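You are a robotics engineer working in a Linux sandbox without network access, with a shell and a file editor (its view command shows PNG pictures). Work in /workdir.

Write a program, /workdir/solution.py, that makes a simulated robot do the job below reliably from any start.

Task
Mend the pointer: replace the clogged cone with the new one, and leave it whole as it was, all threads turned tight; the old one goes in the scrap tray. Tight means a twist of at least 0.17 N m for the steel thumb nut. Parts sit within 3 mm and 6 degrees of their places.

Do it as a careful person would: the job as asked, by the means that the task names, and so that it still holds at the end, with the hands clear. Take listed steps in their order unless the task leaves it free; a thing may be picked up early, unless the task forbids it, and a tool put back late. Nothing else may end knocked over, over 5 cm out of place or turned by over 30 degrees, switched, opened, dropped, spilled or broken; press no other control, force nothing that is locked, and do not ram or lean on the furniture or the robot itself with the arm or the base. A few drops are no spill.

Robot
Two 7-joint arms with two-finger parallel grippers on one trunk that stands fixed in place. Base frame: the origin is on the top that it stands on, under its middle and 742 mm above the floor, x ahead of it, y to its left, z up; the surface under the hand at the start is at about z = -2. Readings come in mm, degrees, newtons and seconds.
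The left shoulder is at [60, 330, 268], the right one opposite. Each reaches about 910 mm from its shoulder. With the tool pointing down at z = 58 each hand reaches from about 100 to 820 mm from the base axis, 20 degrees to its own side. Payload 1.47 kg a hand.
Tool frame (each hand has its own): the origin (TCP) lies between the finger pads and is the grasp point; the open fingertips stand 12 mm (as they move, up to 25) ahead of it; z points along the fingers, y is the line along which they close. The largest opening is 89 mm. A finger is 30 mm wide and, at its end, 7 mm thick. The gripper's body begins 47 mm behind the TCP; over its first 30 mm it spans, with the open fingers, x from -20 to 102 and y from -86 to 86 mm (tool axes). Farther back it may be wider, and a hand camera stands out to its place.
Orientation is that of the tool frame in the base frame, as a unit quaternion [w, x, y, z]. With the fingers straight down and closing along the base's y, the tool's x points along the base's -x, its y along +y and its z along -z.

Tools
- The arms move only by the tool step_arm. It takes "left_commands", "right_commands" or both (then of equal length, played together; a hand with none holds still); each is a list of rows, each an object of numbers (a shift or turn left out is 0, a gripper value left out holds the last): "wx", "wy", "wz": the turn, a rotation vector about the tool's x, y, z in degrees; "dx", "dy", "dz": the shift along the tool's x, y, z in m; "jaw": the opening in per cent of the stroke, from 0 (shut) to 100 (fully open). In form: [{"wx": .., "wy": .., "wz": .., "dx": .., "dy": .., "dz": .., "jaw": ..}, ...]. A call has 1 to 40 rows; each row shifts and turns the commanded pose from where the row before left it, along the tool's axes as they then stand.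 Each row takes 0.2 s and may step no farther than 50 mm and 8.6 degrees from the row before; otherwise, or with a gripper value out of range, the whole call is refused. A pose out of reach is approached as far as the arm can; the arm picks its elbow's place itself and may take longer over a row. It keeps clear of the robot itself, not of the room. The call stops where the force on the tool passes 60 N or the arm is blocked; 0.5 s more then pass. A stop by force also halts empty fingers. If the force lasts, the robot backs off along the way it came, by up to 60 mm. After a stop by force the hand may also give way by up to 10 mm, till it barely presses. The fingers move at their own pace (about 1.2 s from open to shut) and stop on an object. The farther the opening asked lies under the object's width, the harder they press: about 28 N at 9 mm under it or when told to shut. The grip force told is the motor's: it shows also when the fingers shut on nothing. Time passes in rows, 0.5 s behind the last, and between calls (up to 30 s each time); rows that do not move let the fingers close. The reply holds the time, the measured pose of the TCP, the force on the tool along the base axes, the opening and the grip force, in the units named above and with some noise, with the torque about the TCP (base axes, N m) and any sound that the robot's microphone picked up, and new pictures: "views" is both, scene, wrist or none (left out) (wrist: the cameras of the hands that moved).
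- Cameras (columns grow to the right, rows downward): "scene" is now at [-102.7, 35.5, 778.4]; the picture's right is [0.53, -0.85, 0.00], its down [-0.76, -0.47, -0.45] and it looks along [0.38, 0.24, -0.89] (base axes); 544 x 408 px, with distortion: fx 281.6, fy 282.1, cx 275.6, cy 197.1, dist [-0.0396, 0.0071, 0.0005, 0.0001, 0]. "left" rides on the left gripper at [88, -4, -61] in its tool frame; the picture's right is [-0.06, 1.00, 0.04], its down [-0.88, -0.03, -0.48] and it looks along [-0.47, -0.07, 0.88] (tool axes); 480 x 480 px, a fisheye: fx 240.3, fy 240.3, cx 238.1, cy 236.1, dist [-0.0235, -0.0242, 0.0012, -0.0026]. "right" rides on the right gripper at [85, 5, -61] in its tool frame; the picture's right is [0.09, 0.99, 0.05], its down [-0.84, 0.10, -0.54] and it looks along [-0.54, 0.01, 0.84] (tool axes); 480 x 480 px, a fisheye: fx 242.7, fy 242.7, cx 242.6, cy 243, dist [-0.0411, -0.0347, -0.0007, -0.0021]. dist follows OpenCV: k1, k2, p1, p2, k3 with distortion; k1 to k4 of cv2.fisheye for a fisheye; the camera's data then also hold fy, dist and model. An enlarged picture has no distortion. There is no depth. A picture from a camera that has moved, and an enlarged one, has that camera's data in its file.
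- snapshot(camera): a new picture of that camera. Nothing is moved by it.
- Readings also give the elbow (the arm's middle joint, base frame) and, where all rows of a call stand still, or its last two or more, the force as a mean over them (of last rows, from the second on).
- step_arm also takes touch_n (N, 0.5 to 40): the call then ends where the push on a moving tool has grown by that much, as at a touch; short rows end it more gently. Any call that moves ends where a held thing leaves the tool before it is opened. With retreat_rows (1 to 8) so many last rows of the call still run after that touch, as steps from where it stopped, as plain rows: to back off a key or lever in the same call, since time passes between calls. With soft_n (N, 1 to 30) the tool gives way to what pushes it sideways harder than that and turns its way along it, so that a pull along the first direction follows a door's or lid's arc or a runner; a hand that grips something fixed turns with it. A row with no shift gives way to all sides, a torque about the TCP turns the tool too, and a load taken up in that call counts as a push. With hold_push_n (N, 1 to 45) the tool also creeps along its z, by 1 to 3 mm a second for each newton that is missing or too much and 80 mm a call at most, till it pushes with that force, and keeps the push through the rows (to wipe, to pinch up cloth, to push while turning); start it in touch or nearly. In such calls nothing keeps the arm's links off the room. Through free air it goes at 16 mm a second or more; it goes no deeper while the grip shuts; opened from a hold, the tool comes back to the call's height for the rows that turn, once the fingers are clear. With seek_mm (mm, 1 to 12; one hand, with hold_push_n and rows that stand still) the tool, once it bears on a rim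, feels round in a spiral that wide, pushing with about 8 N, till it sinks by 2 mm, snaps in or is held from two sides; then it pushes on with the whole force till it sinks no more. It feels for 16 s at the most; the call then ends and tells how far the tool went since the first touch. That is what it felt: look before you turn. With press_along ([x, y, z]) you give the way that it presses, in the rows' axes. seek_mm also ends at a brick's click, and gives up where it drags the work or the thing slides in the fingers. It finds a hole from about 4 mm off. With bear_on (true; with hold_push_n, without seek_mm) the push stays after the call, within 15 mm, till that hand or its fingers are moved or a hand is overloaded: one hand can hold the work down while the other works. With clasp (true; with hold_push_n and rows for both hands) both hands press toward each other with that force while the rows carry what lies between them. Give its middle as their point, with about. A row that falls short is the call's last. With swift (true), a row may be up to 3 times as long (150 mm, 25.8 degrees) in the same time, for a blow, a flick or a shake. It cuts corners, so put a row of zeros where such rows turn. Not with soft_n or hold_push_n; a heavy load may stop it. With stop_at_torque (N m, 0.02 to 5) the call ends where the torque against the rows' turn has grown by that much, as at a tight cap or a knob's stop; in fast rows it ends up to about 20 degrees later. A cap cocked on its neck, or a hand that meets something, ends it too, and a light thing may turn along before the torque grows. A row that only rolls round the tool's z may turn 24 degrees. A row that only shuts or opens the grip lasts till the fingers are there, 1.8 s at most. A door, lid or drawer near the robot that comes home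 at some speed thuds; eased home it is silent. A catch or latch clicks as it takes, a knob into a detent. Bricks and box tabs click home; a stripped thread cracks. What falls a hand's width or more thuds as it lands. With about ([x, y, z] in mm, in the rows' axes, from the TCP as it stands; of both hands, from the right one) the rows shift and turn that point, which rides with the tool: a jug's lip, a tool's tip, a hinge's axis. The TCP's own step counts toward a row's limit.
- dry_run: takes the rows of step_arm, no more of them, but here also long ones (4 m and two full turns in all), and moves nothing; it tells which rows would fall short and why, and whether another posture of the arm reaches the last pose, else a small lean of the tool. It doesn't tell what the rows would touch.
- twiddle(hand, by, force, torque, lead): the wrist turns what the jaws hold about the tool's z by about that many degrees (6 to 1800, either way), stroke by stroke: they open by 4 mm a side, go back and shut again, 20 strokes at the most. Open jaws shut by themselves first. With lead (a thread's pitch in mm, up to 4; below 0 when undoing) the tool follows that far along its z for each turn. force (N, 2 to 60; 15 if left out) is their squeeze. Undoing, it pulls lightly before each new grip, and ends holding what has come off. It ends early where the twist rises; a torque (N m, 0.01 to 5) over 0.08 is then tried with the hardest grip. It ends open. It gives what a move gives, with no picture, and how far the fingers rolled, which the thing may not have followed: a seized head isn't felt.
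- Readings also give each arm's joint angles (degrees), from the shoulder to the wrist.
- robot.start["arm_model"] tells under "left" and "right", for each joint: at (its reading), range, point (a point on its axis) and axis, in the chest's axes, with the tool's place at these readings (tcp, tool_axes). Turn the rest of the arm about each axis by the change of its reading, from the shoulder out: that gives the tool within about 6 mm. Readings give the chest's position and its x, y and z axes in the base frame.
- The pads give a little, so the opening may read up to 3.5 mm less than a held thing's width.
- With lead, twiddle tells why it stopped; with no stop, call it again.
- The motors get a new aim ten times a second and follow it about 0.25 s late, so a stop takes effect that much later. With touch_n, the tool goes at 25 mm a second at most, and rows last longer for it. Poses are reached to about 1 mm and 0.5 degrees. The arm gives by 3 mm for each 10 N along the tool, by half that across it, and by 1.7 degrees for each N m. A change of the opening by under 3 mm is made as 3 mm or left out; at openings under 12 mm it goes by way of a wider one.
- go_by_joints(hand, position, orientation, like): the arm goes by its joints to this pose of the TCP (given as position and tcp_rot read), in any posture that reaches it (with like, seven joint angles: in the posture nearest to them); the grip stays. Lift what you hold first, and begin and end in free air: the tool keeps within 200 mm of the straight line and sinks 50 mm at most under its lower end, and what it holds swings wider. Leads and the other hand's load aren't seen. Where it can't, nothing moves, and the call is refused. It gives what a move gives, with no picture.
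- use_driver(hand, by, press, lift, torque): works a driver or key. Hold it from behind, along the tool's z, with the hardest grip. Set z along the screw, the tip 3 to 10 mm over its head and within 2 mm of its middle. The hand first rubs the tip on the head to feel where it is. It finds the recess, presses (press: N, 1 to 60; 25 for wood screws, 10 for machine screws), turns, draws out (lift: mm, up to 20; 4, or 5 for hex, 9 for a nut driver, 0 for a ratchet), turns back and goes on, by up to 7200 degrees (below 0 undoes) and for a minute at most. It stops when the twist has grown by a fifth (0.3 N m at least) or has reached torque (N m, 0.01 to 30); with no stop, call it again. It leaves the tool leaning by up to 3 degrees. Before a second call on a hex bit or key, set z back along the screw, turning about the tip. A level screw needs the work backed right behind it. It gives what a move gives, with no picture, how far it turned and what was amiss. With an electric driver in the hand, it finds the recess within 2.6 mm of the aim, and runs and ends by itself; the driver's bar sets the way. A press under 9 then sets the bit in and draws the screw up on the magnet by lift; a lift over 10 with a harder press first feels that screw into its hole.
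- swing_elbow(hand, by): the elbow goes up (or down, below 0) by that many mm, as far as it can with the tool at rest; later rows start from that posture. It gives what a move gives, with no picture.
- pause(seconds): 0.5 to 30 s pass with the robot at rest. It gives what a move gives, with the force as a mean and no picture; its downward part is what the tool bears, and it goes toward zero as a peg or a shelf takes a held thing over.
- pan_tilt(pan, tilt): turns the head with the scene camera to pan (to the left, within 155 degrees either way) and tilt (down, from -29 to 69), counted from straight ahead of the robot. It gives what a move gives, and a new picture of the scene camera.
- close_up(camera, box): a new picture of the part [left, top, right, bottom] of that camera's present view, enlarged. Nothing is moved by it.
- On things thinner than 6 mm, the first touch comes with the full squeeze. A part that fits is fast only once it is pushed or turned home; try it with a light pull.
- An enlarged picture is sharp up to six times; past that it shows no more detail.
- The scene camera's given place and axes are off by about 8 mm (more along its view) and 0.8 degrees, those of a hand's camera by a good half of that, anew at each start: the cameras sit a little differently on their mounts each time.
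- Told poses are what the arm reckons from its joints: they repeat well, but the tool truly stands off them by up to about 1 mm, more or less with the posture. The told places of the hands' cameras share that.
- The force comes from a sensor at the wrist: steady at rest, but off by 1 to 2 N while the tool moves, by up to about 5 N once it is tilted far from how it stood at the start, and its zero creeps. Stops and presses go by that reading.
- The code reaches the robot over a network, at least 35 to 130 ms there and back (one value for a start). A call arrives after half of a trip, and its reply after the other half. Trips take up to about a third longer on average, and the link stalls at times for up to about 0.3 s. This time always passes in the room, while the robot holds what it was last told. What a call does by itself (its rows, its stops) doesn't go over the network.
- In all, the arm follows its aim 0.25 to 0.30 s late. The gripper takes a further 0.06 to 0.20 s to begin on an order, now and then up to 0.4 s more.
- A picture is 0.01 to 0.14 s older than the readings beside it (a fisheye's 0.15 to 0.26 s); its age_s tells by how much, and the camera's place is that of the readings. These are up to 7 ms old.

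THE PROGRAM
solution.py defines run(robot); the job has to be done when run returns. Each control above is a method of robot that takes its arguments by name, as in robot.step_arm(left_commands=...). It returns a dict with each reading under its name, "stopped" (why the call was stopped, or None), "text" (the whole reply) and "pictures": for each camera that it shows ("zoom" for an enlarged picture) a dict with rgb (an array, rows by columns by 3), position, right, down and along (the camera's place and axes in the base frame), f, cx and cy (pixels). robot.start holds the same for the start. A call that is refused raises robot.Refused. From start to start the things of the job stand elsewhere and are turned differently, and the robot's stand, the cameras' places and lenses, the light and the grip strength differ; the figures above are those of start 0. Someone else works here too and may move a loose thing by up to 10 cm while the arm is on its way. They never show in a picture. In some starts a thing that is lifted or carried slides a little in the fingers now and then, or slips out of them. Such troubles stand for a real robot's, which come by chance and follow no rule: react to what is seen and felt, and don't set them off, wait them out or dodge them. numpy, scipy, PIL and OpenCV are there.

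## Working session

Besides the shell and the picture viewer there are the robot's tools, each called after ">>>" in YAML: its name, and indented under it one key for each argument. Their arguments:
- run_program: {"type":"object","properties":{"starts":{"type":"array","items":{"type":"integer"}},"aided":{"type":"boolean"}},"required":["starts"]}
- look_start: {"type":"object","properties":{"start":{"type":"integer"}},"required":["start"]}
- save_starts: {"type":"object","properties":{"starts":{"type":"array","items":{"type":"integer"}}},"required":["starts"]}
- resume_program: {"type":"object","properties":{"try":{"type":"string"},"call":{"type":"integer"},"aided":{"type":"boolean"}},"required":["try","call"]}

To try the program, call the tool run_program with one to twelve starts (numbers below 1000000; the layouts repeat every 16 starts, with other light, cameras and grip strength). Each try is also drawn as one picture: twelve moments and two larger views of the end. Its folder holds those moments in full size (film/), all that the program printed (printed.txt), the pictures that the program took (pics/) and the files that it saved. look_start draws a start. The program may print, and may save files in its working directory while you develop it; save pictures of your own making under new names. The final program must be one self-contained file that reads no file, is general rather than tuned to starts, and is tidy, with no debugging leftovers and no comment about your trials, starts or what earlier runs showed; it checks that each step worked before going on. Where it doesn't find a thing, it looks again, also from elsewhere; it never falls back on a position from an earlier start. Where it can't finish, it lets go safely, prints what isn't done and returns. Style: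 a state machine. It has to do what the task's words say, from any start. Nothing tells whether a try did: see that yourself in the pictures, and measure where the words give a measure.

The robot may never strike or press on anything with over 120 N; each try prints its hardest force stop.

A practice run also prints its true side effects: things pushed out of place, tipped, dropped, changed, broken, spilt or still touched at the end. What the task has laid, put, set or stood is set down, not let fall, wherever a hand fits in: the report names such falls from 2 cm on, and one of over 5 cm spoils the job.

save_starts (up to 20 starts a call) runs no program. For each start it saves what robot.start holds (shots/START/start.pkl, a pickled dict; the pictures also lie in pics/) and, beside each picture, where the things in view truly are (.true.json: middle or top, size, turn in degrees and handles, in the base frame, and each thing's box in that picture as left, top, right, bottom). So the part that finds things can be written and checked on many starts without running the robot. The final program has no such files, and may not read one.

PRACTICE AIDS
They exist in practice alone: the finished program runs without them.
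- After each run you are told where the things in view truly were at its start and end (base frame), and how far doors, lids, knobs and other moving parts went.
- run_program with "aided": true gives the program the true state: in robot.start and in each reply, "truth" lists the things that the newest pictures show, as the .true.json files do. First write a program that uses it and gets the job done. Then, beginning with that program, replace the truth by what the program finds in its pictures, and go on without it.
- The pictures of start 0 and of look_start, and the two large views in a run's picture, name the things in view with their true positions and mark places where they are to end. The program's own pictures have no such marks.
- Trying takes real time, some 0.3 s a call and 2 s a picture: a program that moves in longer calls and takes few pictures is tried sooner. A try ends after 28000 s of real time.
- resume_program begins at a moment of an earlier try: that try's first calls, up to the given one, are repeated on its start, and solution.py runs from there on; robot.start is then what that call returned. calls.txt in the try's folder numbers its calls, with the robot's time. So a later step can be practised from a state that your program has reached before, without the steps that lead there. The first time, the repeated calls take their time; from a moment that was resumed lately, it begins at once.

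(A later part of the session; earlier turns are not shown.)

```bash
cd /workdir && wc -l src/*.py && cat mk.sh && cat src/a_geometry.py src/b_arm.py
```

```text
   82 src/a_geometry.py
  210 src/b_arm.py
  346 src/c_vision.py
   23 src/d_shapes.py
   45 src/e_table.py
  488 src/f_bench.py
  570 src/g_job.py
 1764 total
#!/bin/bash
# mk.sh [final]: builds solution.py from src/, with tracing unless "final"
cd /workdir; if [ "$1" = final ]; then cat src/*.py > solution.py; else cat src/*.py dev/trace.py $@ > solution.py; fi; python3 -c "import solution" && wc -l solution.py
from collections import Counter
from enum import Enum
from functools import cached_property

import cv2
import numpy as np
from scipy import ndimage
from scipy.spatial.transform import Rotation

UP = np.array([0.0, 0.0, 1.0])


class Trouble(Exception):
    """A step did not work; the message tells what was seen or felt."""


class OutOfReach(Trouble):
    """An arm has come to the end of a joint."""


# ---------------------------------------------------------------- geometry

def wrap(angle):
    return (angle + 180) % 360 - 180


def heading(angle):
    """Level unit vector(s) at an azimuth in degrees."""
    a = np.radians(angle)
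    return np.stack([np.cos(a), np.sin(a), 0 * a], -1)


def azimuth(v):
    return np.degrees(np.arctan2(v[..., 1], v[..., 0]))


def apart(p, q):
    """Level distance of points."""
    return np.linalg.norm(np.subtract(p, q)[..., :2], axis=-1)


def disc(radius, step):
    """Level shifts that fill a disc."""
    line = step * np.arange(-(radius // step), radius // step + 1)
    shifts = np.stack(np.meshgrid(line, line, 0.0), -1).reshape(-1, 3)
    return shifts[apart(shifts, 0) <= radius]


def at_height(p, z):
    return np.array([p[0], p[1], z], float)


def turned(degrees):
    return Rotation.from_rotvec(degrees, degrees=True).as_matrix()


def downward(yaw):
    """Tool axes with the fingers down and the camera looking toward the azimuth yaw."""
    return np.stack([-heading(yaw), heading(yaw + 90), -UP], 1)


def leaning(toward, dip):
    """Tool axes with the fingers dipping toward an azimuth and the camera to their left."""
    z = heading(toward) * np.cos(np.radians(dip)) - UP * np.sin(np.radians(dip))
    x = heading(toward + 90)
    return np.stack([x, np.cross(z, x), z], 1)


def tip_lead(opening):
    """How far the fingertips stand ahead of the TCP; they swing on 55 mm links."""
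    return np.sqrt(55 ** 2 - (opening / 2 - 8.9) ** 2) - 30.0


def hand_points(opening):
    """Points on the outside of a hand, in its tool frame."""
    half = opening / 2
    quarter = [(15, half + 7, tip_lead(opening)), (0, half + 7, tip_lead(opening)),
               (15, half + 22, -5), (15, half + 45, -26), (24, 52, -50), (37, 52, -90),
               (45, 45, -200)]
    points = [(a * x, b * y, z) for x, y, z in quarter for a in (1, -1) for b in (1, -1)]
    return np.array(points + [(x, b * y, z) for b in (1, -1)
                              for x, y, z in ((-55, 30, -87), (75, 15, -55), (110, 15, -65))])


# ---------------------------------------------------------------- arms

class Posture(Enum):
    """Joint angles of the working arm. With its wrist turned over it reaches close to its foot."""

    PLAIN = (45, -35, 0, 130, 0, 82, 90)
    CLOSE_LEFT = (55, -27, -8, 126, 174, -82, -85)
    CLOSE_RIGHT = (-59, 36, 136, 123, 155, -85, -50)

    def margin(self, reach, bearing):
        """Above zero where the tool can work in this posture."""
        if self is Posture.PLAIN:
            return reach - 245
        swing = np.interp(reach, (150, 180, 230, 290, 450), (30, 70, 100, 118, 155))
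        if self is Posture.CLOSE_LEFT:
            return np.minimum(bearing - swing + 155, 480 - reach)
        return np.min([swing - 60 - bearing, 480 - reach, reach - 185], axis=0)


class Arm:
    """One arm: keeps its readings and its commanded pose, and turns poses into rows."""

    STROKE = 89.0
    REACHES, ROLLS = (140, 155, 185, 250), (-145, -120, -50, -12)   # how far the hand can turn there

    def __init__(self, robot, side, readings):
        self.robot, self.side, self.readings = robot, side, readings
        shoulder = robot.start["arm_model"][side]["point"][0]
        self.foot = at_height(np.add(shoulder, robot.start["chest position"]), 0)
        self.resync()

    def read(self, name):
        return np.array(self.readings[f"{self.side}_{name}"], float)

    @property
    def position(self):
        return self.read("position")

    @property
    def axes(self):
        return Rotation.from_quat(np.roll(self.read("tcp_rot"), -1)).as_matrix()

    @property
    def pose(self):
        return self.position, self.axes

    @property
    def width(self):
        return float(self.read("width"))

    @property
    def force(self):
        return self.read("contact_force")

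    @property
    def yaw(self):
        return azimuth(self.aim_axes[:, 1]) - 90

    @property
    def posture(self):
        joints = self.read("joint angles")
        if abs(joints[4]) < 90:
            return Posture.PLAIN
        return Posture.CLOSE_RIGHT if joints[2] > 20 else Posture.CLOSE_LEFT

    def heard(self, sound):
        return any(line.startswith("heard") and sound in line
                   for line in self.readings["text"].splitlines())

    def polar(self, p):
        return apart(p, self.foot), azimuth(p - self.foot)

    def rolls(self, reach):
        """The least and the greatest roll at a reach."""
        least = -348 if self.posture is Posture.PLAIN else -185
        return least, np.interp(reach, self.REACHES, self.ROLLS)

    def roll(self, p=None, yaw=None):
        """Yaw counted from the outward direction, in (-360, 0), a span the wrist can sweep."""
        if p is None:
            p, yaw = self.aim, self.yaw
        return (yaw - self.polar(p)[1]) % 360 - 360

    def resync(self):
        self.aim, self.aim_axes = self.position, self.axes

    def call(self, tool, **arguments):
        try:
            reply = getattr(self.robot, tool)(**arguments)
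        except self.robot.Refused as refusal:
            raise Trouble(f"{tool} was refused: {refusal}") from None
        self.readings.update(reply)
        return reply

    def rows_to(self, p, axes=None, step=30.0, opening=None, most=8.2):
        """Rows for a straight move, of step mm and most degrees; the commanded pose goes along."""
        axes = self.aim_axes if axes is None else axes
        turn = Rotation.from_matrix(self.aim_axes.T @ axes).as_rotvec(degrees=True)
        shift = p - self.aim
        turn[np.abs(turn) < 1e-6] = 0
        if not turn[:2].any() and apart(shift, 0) < 1e-6 and abs(shift[2]) < 0.5:
            most = max(most, 23)
        count = int(np.ceil(max(np.linalg.norm(shift) / step, np.linalg.norm(turn) / most, 1)))
        rows = []
        for i in range(count):
            local = (self.aim_axes @ turned(turn * i / count)).T @ shift / 1000
            values = np.r_[local, turn] / count
            rows.append(dict(zip(("dx", "dy", "dz", "wx", "wy", "wz"), values.tolist())))
        if opening is not None:
            rows[0].update(self.jaw_row(opening))
        self.aim, self.aim_axes = np.array(p, float), axes
        return rows

    def jaw_row(self, opening):
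        return {"jaw": float(np.clip(100 * opening / self.STROKE, 0, 100))}

    def play(self, rows, **options):
        """Runs rows; returns why they were stopped, or None. Falling short is trouble."""
        for first in range(0, len(rows), 40):
            reply = self.call("step_arm", **{f"{self.side}_commands": rows[first:first + 40]},
                              **options)
            short = "out of reach" in reply["text"]
            if short or reply["stopped"]:
                self.resync()
            if reply["stopped"]:
                return reply["stopped"]
            if short:
                raise OutOfReach(f"the {self.side} hand cannot reach its aim")
        return None

    def play_freely(self, rows):
        stop = self.play(rows)
        if stop:
            raise Trouble(f"the {self.side} hand was stopped: {stop}")

    def move(self, p, axes=None, step=30.0, opening=None):
        self.play_freely(self.rows_to(p, axes, step, opening) + [{}])

    def home_in(self, p):
        """Moves to a point, then edges down while making up for the arm's own sideways error."""
        self.move(p, step=6)
        for _ in range(3):
            if apart(p, self.position) > 0.3:
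                self.move(self.aim + at_height(0.8 * (p - self.position), -0.4))

    def feel_to(self, p, step=2.0, force=4.0):
        """Moves until something is touched; tells whether it was. The aim stays on the line."""
        way, axes = p - self.aim, self.aim_axes
        if not self.play(self.rows_to(p, step=step), touch_n=force):
            return False
        self.aim, self.aim_axes = p + way * (way @ (self.position - p)) / (way @ way), axes
        return True

    def set_jaws(self, opening):
        self.play([self.jaw_row(opening), {}])

    def press(self, force, tare, until=lambda: False):
        """Builds up a downward push (below 0, a pull) free of side force; tells if it got there."""
        for _ in range(8 + int(abs(force) / 4)):
            miss = self.force - tare - force * UP
            if until() or np.abs(miss).max() < 2.5:
                return True
            if self.play(self.rows_to(self.aim + np.clip(miss * (0.15, 0.15, 0.3), -2, 2))):
                return until()
        return False

    def path(self, p, yaw, step=30.0):
        """Poses that take the downward tool to a place and yaw: straight, but round the arm's foot."""
        start, roll = self.aim, self.roll()
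        twist = self.roll(p, yaw) - roll
        nearest = min(self.polar(start)[0], self.polar(p)[0], 250)
        swing = wrap(self.polar(p)[1] - self.polar(start)[1])
        count = int(np.ceil(max(np.linalg.norm(p - start) / step, abs(swing + twist) / 7, 1)))
        poses = []
        for share in np.arange(1, count) / count:
            point = start + share * (p - start)
            reach, bearing = self.polar(point)
            reach = max(reach, nearest, np.interp(roll + share * twist, self.ROLLS, self.REACHES))
            poses.append((self.foot + reach * heading(bearing) + point[2] * UP,
                          downward(bearing + roll + share * twist)))
        return poses + [(p, downward(yaw))]

    def reaches(self, poses):
        """Tells, without moving, whether the tool can go through the poses."""
        aim = self.aim, self.aim_axes
        rows = [row for pose in poses for row in self.rows_to(*pose, np.inf, most=180)]
        self.aim, self.aim_axes = aim
        return "fall short" not in self.call("dry_run", **{f"{self.side}_commands": rows})["text"]

    def glide(self, rows):
        """Runs rows through free air; then trims the commanded pose, which drifts over many rows."""
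        self.play_freely(rows + [{}])
        turn = Rotation.from_matrix(self.aim_axes.T @ self.axes).as_rotvec(degrees=True)
        self.aim = self.aim + 0.35 * (self.position - self.aim)
        self.aim_axes = self.aim_axes @ turned(0.35 * turn)

    def sweep(self, p, yaw, opening=None):
        self.glide([row for pose in self.path(p, yaw) for row in self.rows_to(*pose, 45, opening)])

    def take_posture(self, p, axes, joints):
        turn = np.roll(Rotation.from_matrix(axes).as_quat(), 1)
        reply = self.call("go_by_joints", hand=self.side, position=p.tolist(),
                          orientation=turn.tolist(), like=[float(j) for j in joints])
        self.aim, self.aim_axes = p, axes
        if reply["stopped"]:
            self.resync()
            raise Trouble(f"the {self.side} arm was stopped: {reply['stopped']}")
```

```bash
cd /workdir && cat src/f_bench.py
```

```text
class Eye:
    """The camera on the working hand."""

    def __init__(self, arm):
        self.arm, self.mount = arm, np.zeros(6)
        self.first = View(arm.robot.start["pictures"][arm.side], arm.pose)

    def view(self, picture, load):
        place, axes = self.arm.pose
        view = View(picture, (place, axes))
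        view.correct(self.mount)
        half, tip = self.arm.width / 2, tip_lead(self.arm.width) + 2
        for side in (1, -1):
            finger = [(x, side * (half + y), z) for x in (-17, 17)
                      for y, z in ((-1.5, tip), (12, tip), (-1.5, -45), (55, -30))]
            view.hide(place + finger @ axes.T)
        if load is not None:
            view.hide(load.changed(np.array([0, 0, 0, 0.08])).surface)
        return view

    def wide(self, load=None):
        """A whole picture; load is a held body that is in the way."""
        side = self.arm.side
        return self.view(self.arm.call("snapshot", camera=side)["pictures"][side], load)

    def close(self, point, reach, load=None):
        """An enlarged picture of what lies within reach of a point."""
        (place, axes), (first_place, first_axes) = self.arm.pose, self.first.tool
        point = first_place + first_axes @ axes.T @ (point - place)
        self.first.correct(self.mount)
        frame = np.array(self.first.clear.shape[::-1])
        half = np.clip(reach * self.first.pixels_per_mm(point), frame.min() / 12, frame.min() / 3)
        middle = np.clip(self.first.project(point), half, frame - half)
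        box = [int(edge) for edge in np.r_[middle - half, middle + half]]
        return self.view(self.arm.call("close_up", camera=self.arm.side, box=box)["pictures"]["zoom"],
                         load)


# ---------------------------------------------------------------- getting about and looking

class Bench:
    """Where things are, and how the working hand gets to them and finds them."""

    TOOL = np.zeros(3), np.eye(3)
    SURVEYS = (12, -22, -56), (-70, -40, -5, 30), (50, 12, -22, -56, -80)
    LOW, HIGH = 40.0, 335.0         # over the small things, and over everything on the table
    TALL_LEAN = heading(0) / 3      # a standing leaflet leans away from the robot

    def __init__(self, robot):
        readings = dict(robot.start)
        self.hand = Arm(robot, "left", readings)
        self.holder = Holder(Arm(robot, "right", readings))
        self.eye = Eye(self.hand)
        self.table, self.view, self.ever_bare = None, None, False
        self.z, self.size = 0.0, 1.0
        self.bodies = {}        # what stands on the table
        self.blocked = []       # places and yaws at which the hand has met something
        self.stray = None       # a part that has to be looked for, as it was last known
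        self.grip = None        # the held body, in the tool's frame

    @property
    def load(self):
        return self.grip and self.grip.carried(self.TOOL, self.hand.pose)

    def overhang(self):
        """How far the fingers or their load reach below the TCP."""
        return max(25, self.grip.surface[:, 2].max()) if self.grip else 25

    def clearance(self, points, but=None):
        """The least gap between the points (last axes) and the things, the walls and the arm's post."""
        table, height = self.table, points[..., 2] - self.z
        gaps = [table.at(table.to_wall, points) + 10,
                np.maximum(table.at(table.to_tall, points - height[..., None] * self.TALL_LEAN),
                           height - 300),
                apart(points, self.hand.foot) - 75]
        for thing, body in self.bodies.items():
            if thing is not but:
                girth = body.shape.girth(np.clip(height - 10, 6, body.shape.height - 6))
                top = body.top[2] + body.shape.crest
                gaps.append(np.maximum(apart(points, body.place) - girth, points[..., 2] - top))
        return np.min(gaps, axis=(0, -1))

    def yaws(self, p, opening, but=None):
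        """The yaws that the hand can take at p, and the room that each leaves it."""
        reach, bearing = self.hand.polar(p)
        yaws = bearing + np.arange(*self.hand.rolls(reach))
        points = p + np.array([hand_points(opening) @ downward(yaw).T for yaw in yaws])
        gaps = self.clearance(points, but)
        if p[2] < self.z + 45 and not self.in_tray(p):
            gaps = np.minimum(gaps, self.table.at(self.table.room, points[:, :8]).min(1) + 14)
        for place, yaw in self.blocked:
            if apart(place, p) < 30:
                gaps -= np.maximum(25 - abs(wrap(yaws - yaw)) / 2, 0)
        return yaws, gaps

    def best_yaw(self, p, opening, but=None, wish=None):
        """The yaw nearest to the wish that leaves the hand room at p."""
        yaws, gaps = self.yaws(p, opening, but)
        wish = self.hand.polar(p)[1] - 100 if wish is None else wish
        return yaws[np.argmax(np.minimum(gaps, 18) - 0.1 * abs(wrap(yaws - wish)))]

    def in_tray(self, points):
        tray = self.bodies[TRAY]
        return (np.abs((points - tray.place) @ tray.axes) < TRAY.surface[0])[..., :2].all(-1)

    def ground(self, p):
        """The spot under a point, on the table or on the tray's floor."""
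        return at_height(p, self.z + (3.5 if self.in_tray(p) else 0))

    def free_spots(self, part, goal, nearest=185):
        """Bare places, the best first, to set a part down on its way to a goal."""
        hand, table = self.hand, self.table
        spots = table.cells[::3, ::3][table.room[::3, ::3] > part.radius + 20]
        reach, bearing = hand.polar(spots)
        onward = np.max([np.minimum(posture.margin(reach, bearing) - 12,
                                    posture.margin(*hand.polar(goal))) for posture in Posture], axis=0)
        wrists = spots + 130 * heading(bearing - 25) + 220 * UP
        margins = [hand.posture.margin(reach, bearing) - 12, onward, reach - nearest, 450 - reach,
                   self.clearance(wrists[:, None]) - 15, apart(spots, 0) - 190]
        if part is HOOD:
            margins.append((apart(spots, self.holder.lair(self.bodies[BASE])) - 160) / 2)
        for thing, body in self.bodies.items():
            wanted = 120 if {HOOD, BASE, TRAY} & {part, thing} else 68
            margins.append((apart(spots, body.place) - wanted) / 2)
        want = -np.minimum(margins, 0).sum(0)
        cost = (apart(spots, goal) + 40 * want - 2 * np.minimum(table.at(table.to_tall, spots), 130)
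                - 8 * np.minimum(table.at(table.room, spots), part.radius + 40))
        return spots[want < 45][np.argsort(cost[want < 45])]

    def parking_spot(self, part, goal, nearest=185):
        for spot in self.free_spots(part, goal, nearest):
            if self.yaws(spot + (part.hold + 23) * UP, 2 * part.radius + 18)[1][-125:].max() > 14:
                return spot
        raise Trouble(f"no free place is seen for the {part.name}")

    def leaning_spot(self, lean):
        """A spot and a yaw for setting the load down with the hand leaning far over, or None."""
        hand, table, part = self.hand, self.table, self.grip.shape
        ring = heading(np.arange(0, 360, 30))
        outside = np.vstack([hand_points(hand.width + 14), 115 * ring[ring[:, 0] > -0.6] - 250 * UP,
                             *(55 * ring - back * UP for back in range(85, 330, 30))]) @ lean.T
        for spot in self.free_spots(part, hand.aim)[:400:3]:
            for yaw in hand.polar(spot)[1] - np.array([90, 60, 120, 270, 300, 240]):
                points = spot + 22 * UP + outside @ downward(yaw).T
                low = points[points[:, 2] < self.z + 45]
                if (hand.roll(spot, yaw) > hand.rolls(300)[0] and self.clearance(points) > 12
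                        and table.at(table.room, low).min() > 8
                        and hand.reaches(hand.path(spot + 100 * UP, yaw, 60)[::-2][::-1]
                                         + [(spot + z * UP, downward(yaw) @ lean) for z in (100, 10)])):
                    return spot, yaw
        return None

    def rise(self, z=None):
        """Lifts the hand straight up, by default till it clears the pointer."""
        z = self.z + 130 + self.overhang() if z is None else z
        if self.hand.aim[2] < z - 1:
            self.hand.move(at_height(self.hand.aim, z), step=20)

    def suits(self, place):
        return self.hand.posture.margin(*self.hand.polar(place)) > -5

    def suit_posture(self, *places):
        """Changes the arm's posture if the places need it, and another one suits them all."""
        margins = {posture: posture.margin(*self.hand.polar(np.array(places))).min()
                   for posture in Posture}
        if margins[self.hand.posture] < 0 < max(margins.values()) and not self.grip:
            self.change_posture(max(margins, key=margins.get))

    def change_posture(self, posture):
        """High over the table, puts the arm's present posture in order, then goes into another."""
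        hand = self.hand

        def station(kind):
            return hand.foot + (300 if kind is Posture.PLAIN else 230) * heading(-45) + 330 * UP

        present = hand.posture
        self.rise()
        hand.sweep(station(present), -135)
        for kind in [present] if posture is present else [present, posture]:
            hand.take_posture(station(kind), downward(-135), kind.value)

    def carry(self, p, yaw):
        """Takes the load over a place, nowhere higher than it has to be."""
        hand = self.hand
        sag = (0, 0, self.grip.shape.height - self.grip.shape.hold - 8)      # as far as it might slide
        outside = np.vstack([hand_points(hand.width), self.grip.surface, self.grip.surface + sag])
        heights = self.z + self.overhang() + np.arange(self.LOW, 170, 5)
        poses, least = [(hand.aim, hand.aim_axes)] * 3 + hand.path(p, yaw, 20), []
        for point, axes in poses:
            points = at_height(point, 0) + outside @ axes.T + heights[:, None, None] * UP
            least.append(heights[np.minimum(self.clearance(points), 12).argmax()])
        rows = []
        for (point, axes), z in zip(poses, ndimage.maximum_filter1d(least, 3)):
            rows += hand.rows_to(at_height(point, z), axes, 25)
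        hand.glide(rows)

    def travel(self, p, yaw, opening=None, ahead=0.0, z=None):
        """Takes the hand over a place, or some way ahead of it."""
        hand = self.hand
        self.suit_posture(p)
        p = p + ahead * heading(yaw)
        if self.grip:
            self.carry(p, yaw)
            return
        self.rise()
        z = self.z + 155 if z is None else z
        if hand.aim[2] > z + 60:
            reach, bearing = hand.polar(p)
            hand.sweep(hand.foot + max(reach, 225) * heading(bearing) + (z + 40) * UP, yaw, opening)
        hand.sweep(at_height(p, z), yaw, opening)

    def survey(self, bearings):
        """Maps the table from high above, at some bearings from the arm's foot."""
        hand, views = self.hand, []
        self.holder.withdraw()
        self.rise()
        for bearing in bearings:
            p, yaw = hand.foot + 300 * heading(bearing) + self.HIGH * UP, bearing - 90
            if bearing < 15 or self.clearance(p + hand_points(89) @ downward(yaw).T) > 60:
                hand.sweep(p, yaw)
                views.append(self.eye.wide(self.load))
        self.table = Table(views, self.z)
        self.ever_bare = self.ever_bare | (self.table.room > 0)

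    def remap(self):
        """Draws the map anew once the camera's mount and the table's height are better known."""
        for view in self.table.views:
            view.correct(self.eye.mount)
        self.table = Table(self.table.views, self.z)

    def recognise(self, thing, shape):
        """Picks a thing out on the map; tells whether it is there."""
        table = self.table
        reach = apart(table.cells, self.hand.foot)
        places = table.cells[(table.room < 10) & (table.room > -shape.radius - 30)
                             & (table.to_wall > 10) & (reach > 100) & (reach < 620)
                             & (apart(table.cells, 0) > 100)]
        for other, body in self.bodies.items():
            if other is not thing:
                places = places[apart(places, body.place) > 0.6 * (shape.radius + body.shape.radius)]
        trials = [Body(shape, places[0], self.size, turned(yaw * UP))
                  for yaw in (range(0, 180, 10) if thing is TRAY else [0])]
        scores = np.array([table.likeness(trial, places) for trial in trials])
        if thing is NEW:
            scores *= table.blueness(places[:, None] + shape.ring(-7) + 25 * UP) < -0.4
        trial, place = np.unravel_index(scores.argmax(), scores.shape)
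        if scores.max() < (0.3 if thing is NEW else 0.5):
            return False
        self.bodies[thing] = trials[trial].moved_to(places[place])
        return True

    def search(self, thing, shape):
        """Looks for a thing all over the table, if need be from more and more places."""
        for bearings in self.SURVEYS:
            self.survey(bearings)
            if self.recognise(thing, shape):
                return
        raise Trouble(f"the {thing.name} is not found")

    def hide_known(self, views):
        """Marks what lies behind the known things as unseen."""
        for thing, body in self.bodies.items():
            local = body.shape.surface
            surface = body.point(local + 2 * heading(azimuth(local)))
            upper = (local[:, 2] > FLANGE) | (apart(local, 0) < 30) | (thing is not BASE)
            for view in views if thing is not TRAY else ():
                view.hide(surface[upper])
                view.hide(surface[local[:, 2] <= FLANGE])

    def identify(self, part, spot, views):
        """The part as it best fits the views near a spot, in any way that it can lie; or None."""
        guesses, shifts = [], disc(28, 1.5)
        for tilt in part.rests:
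            for toward in range(0, 360, 15 if tilt % 180 else 360):
                body = Body(part, spot, self.size).lying(spot, tilt, toward)
                scores = agreement(body, views, body.place + shifts, 1.3, 1.3)
                guesses.append((scores.max() + (tilt == 0),
                                body.moved_to(body.place + shifts[scores.argmax()])))
        bodies = [fit(body, views, freedoms(2, 2, 0, 0, 0, 0, 8 * (1 < body.tilt < 179)))
                  for _, body in sorted(guesses, key=lambda guess: guess[0])[-7:]]
        scores = [agreement(body, views, body.place[None], 0.6, 1.3)[0] + body.support
                  for body in bodies]
        body = bodies[np.argmax(scores)]
        red = np.median([view.pick(view.blue, view.project((body.surface + body.middle) / 2))
                         for view in views]) < views[0].level - 0.6
        DEBUG(locals())
        there = max(scores) + 0.3 * presence(body, views, body.place[None])[0] > 1.15
        return body if there and (part is HOOD or red == (part is NEW)) else None

    def hover(self, spot, roll):
        """Takes the empty hand to where it has a good view of a spot."""
        reach, bearing = self.hand.polar(spot)
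        post = self.hand.foot + max(np.clip(230, reach - 40, reach + 40), 185) * heading(bearing)
        self.suit_posture(post)
        self.travel(post, self.best_yaw(post + 150 * UP, 70, wish=bearing + roll), 70)

    def examine(self, part, spot):
        """Looks from two sides how a part lies near a spot; tells whether it is there."""
        spot, views = self.ground(spot), []
        self.bodies.pop(part, None)
        for roll in (-70, -150):
            self.hover(spot, roll)
            views.append(self.eye.close(spot + 12 * UP, part.height / 2 + 40))
            views[-1].level = self.table.views[0].level
        self.hide_known(views)
        body = self.identify(part, spot, views)
        if body:
            self.bodies[part] = body
        return body is not None

    def suspects(self, part, last):
        """Places on the map where a lost part may be, and how likely each one is."""
        table, body = self.table, Body(part, last, self.size)
        self.hide_known(table.views)
        reach = apart(table.cells, self.hand.foot)
        places = table.cells[((table.depth(self.ever_bare) > -8) | self.in_tray(table.cells))
                             & (reach > 90) & (reach < 620)]
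        scores = (agreement(body, table.views, places, 3.0, 1.0)
                  * np.clip(presence(body, table.views, places), 0.25, 0.6))
        return places, scores / (1 + (apart(places, last) / 250) ** 2)

    def retrace(self, part, last):
        """Finds a part that has fallen or was moved from its last place."""
        if self.examine(part, last):
            return
        for bearings in self.SURVEYS:
            self.survey(sorted([*bearings, np.clip(self.hand.polar(last)[1] - 10, -80, 45)]))
            places, scores = self.suspects(part, last)
            for _ in range(3):
                spot = places[scores.argmax()]
                scores[apart(places, spot) < 22] = 0
                if self.examine(part, spot):
                    return
        raise Trouble(f"the {part.name} is not found")

    def look_at(self, thing, spread):
        """Measures a thing near its expected place; tells whether it is there."""
        body = self.bodies[thing]
        extent = np.hypot(body.shape.radius, 0.4 * body.shape.height) + spread
        self.view = view = self.eye.close(body.middle, 1.1 * extent, self.load)
        slack = 3.0 if thing is TRAY else 1.0
        places = body.place + disc(spread, slack)
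        scores = agreement(body, [view], places, slack)
        body = body.moved_to(places[scores.argmax()])
        if thing is TRAY:
            body = fit(body, [view], freedoms(4, 4, 0, 0.03, 0, 0, 5), (8, 5, 3, 3))
        else:
            body = fit(body, [view], freedoms(2, 2))
        if scores.max() < (0.45 if thing in (BASE, TRAY) else 0.6):
            return False
        self.bodies[thing] = body
        return True

    def visit(self, thing, height, opening, wish=None, ahead=0.0):
        """Hovers over a thing, wherever it has got to, turned for work at a height above it."""
        for _ in range(3):
            body = self.bodies[thing]
            self.suit_posture(body.place)
            self.travel(body.place, self.best_yaw(body.place + height * UP, opening, thing, wish),
                        opening, ahead)
            if self.look_at(thing, 15):
                return self.bodies[thing]
            if thing not in (BASE, TRAY):
                self.stray = self.bodies.pop(thing)
                break
            self.search(thing, body.shape)
        raise Trouble(f"the {thing.name} is not seen at its place")

    def tube_bearing(self, body):
        """The side of the hood's top on which its tube stands, in the last close picture."""
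        bearings = np.arange(0, 360, 1.5)
        places = body.top + TUBE_OFFSET * self.size * heading(bearings)
        return bearings[agreement(Body(TUBE, body.top, self.size), [self.view], places, 1.0).argmax()]


class Holder:
    """The second hand, whose shut fingertips press on the flange of the pointer's base."""

    DIP, PUSH = 45.0, 30.0

    def __init__(self, arm):
        self.arm, self.toward, self.stage, self.bearing = arm, None, None, False
        self.failed = []        # the sides from which it got no hold

    @property
    def way(self):
        """The way to push: the leaning arm yields unevenly, which makes the force upright."""
        return -UP * np.cos(np.radians(19)) - heading(self.toward) * np.sin(np.radians(19))

    def station(self, bearing, reach=340, z=Bench.HIGH):
        return self.arm.foot + reach * heading(bearing) + z * UP, leaning(bearing, self.DIP)

    def go(self, pose, joints):
        """Goes to a pose by the joints, or else in a straight line."""
        try:
            self.arm.take_posture(*pose, joints)
        except Trouble:
            self.arm.move(*pose)

    def rest(self, bearing=10):
        """Waits out of the way, with the wrist turned up and away from the mast."""
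        self.go(self.station(bearing), [bearing - 20, -35, 10, 135, -150, -38, 60])

    def prepare(self):
        self.arm.take_posture(self.arm.foot + 300 * heading(40) + (Bench.HIGH + 20) * UP,
                              downward(-20), [40, -35, 0, 130, 0, 82, -120])
        self.rest(40)
        self.arm.move(*self.station(10))
        self.rest()

    def pose(self, pointer, toward, gap, lift):
        """The tool's pose with its fingertips a gap off the pointer's side, and lifted off its flange."""
        axes = leaning(toward, self.DIP)
        wall = max(pointer.shape.girth(FLANGE + 10), 20) * pointer.size
        tips = pointer.point(FLANGE * UP) - (wall + gap) * heading(toward) + (lift + 3.7) * UP
        return tips - tip_lead(0) * axes[:, 2], axes

    def lair(self, pointer):
        """The middle of the room that the hand takes up beside the pointer."""
        toward = self.arm.polar(pointer.place)[1]
        return pointer.place - 110 * heading(toward) + 30 * heading(toward + 90)

    def approach(self, pointer, toward):
        return [self.pose(pointer, toward, gap, lift) for gap, lift in ((30, 120), (20, 35), (0, -5))]

    def choose_side(self, bench):
        """A direction that suits both arms and keeps the hand off the things around."""
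        pointer, table = bench.bodies[BASE], bench.table
        natural, bearing = self.arm.polar(pointer.place)[1], bench.hand.polar(pointer.place)[1]

        def cost(toward):
            p, axes = self.pose(pointer, toward, 6, 0)
            points = p + hand_points(20)[8:] @ axes.T
            low_points = points[points[:, 2] < bench.z + 45]
            gap = min(bench.clearance(np.vstack([points, (points + points.mean(0)) / 2]), BASE),
                      table.at(table.room, low_points[apart(low_points, pointer.place) > 85]).min())
            roll = toward - 180 - bearing
            return (abs(toward - natural) + 2 * abs(roll - np.clip(roll, -130, -65))
                    + 2 * np.clip(8 - gap, 0, 16) + 30 * sum(abs(toward - np.array(self.failed)) < 8)
                    + 10 * max(110 - apart(points, bench.hand.foot).min(), 0))

        for toward in sorted(natural + np.arange(-25, 36, 5), key=cost):
            if self.arm.reaches(self.approach(pointer, toward)):
                return toward
        raise Trouble("the holding hand has no way to the base")

    def apply(self, bench):
        arm, pointer = self.arm, bench.bodies[BASE]
        reach, bearing = arm.polar(pointer.place)
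        self.stage, self.toward = self.station(bearing, min(reach - 130, 610), 210), bearing
        self.go(self.stage, [bearing, 30, 0, 110, -130, -20, 40])
        self.toward = self.choose_side(bench)
        self.failed.append(self.toward)

        def at(gap, lift):
            return self.pose(pointer, self.toward, gap, lift)[0]

        for pose in self.approach(pointer, self.toward)[:2]:
            arm.move(*pose, opening=0)
        arm.resync()
        tare = arm.force
        if arm.feel_to(at(10, 4), 5, force=6):
            raise Trouble("the holding hand met something above the base")
        # Brushing the hood and drawing back leaves the fingertips on the narrow flat of the flange.
        arm.play_freely(arm.rows_to(at(1.5, 4), step=2) + [{}, {}] + arm.rows_to(at(3.3, 4)))
        if not arm.feel_to(at(3.3, -5), 1):
            raise Trouble("the holding hand does not feel the base")
        self.bearing = True
        arm.play([{}] * 15, hold_push_n=self.PUSH, press_along=(self.way @ arm.axes).tolist(),
                 bear_on=True)
        if (arm.force - tare)[2] < 0.7 * self.PUSH:
            raise Trouble("the holding hand has no firm purchase on the base")
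        self.failed.pop()

    def withdraw(self):
        if self.stage is None:
            return
        arm, back = self.arm, -heading(self.toward)
        if self.bearing:
            self.bearing = False
            arm.move(arm.aim - 35 * self.way, step=5)
        arm.resync()
        arm.play_freely(arm.rows_to(at_height(arm.aim + 30 * back, max(arm.aim[2], 150)), step=20)
                        + arm.rows_to(*self.stage))
        self.rest()
        self.stage = None
```

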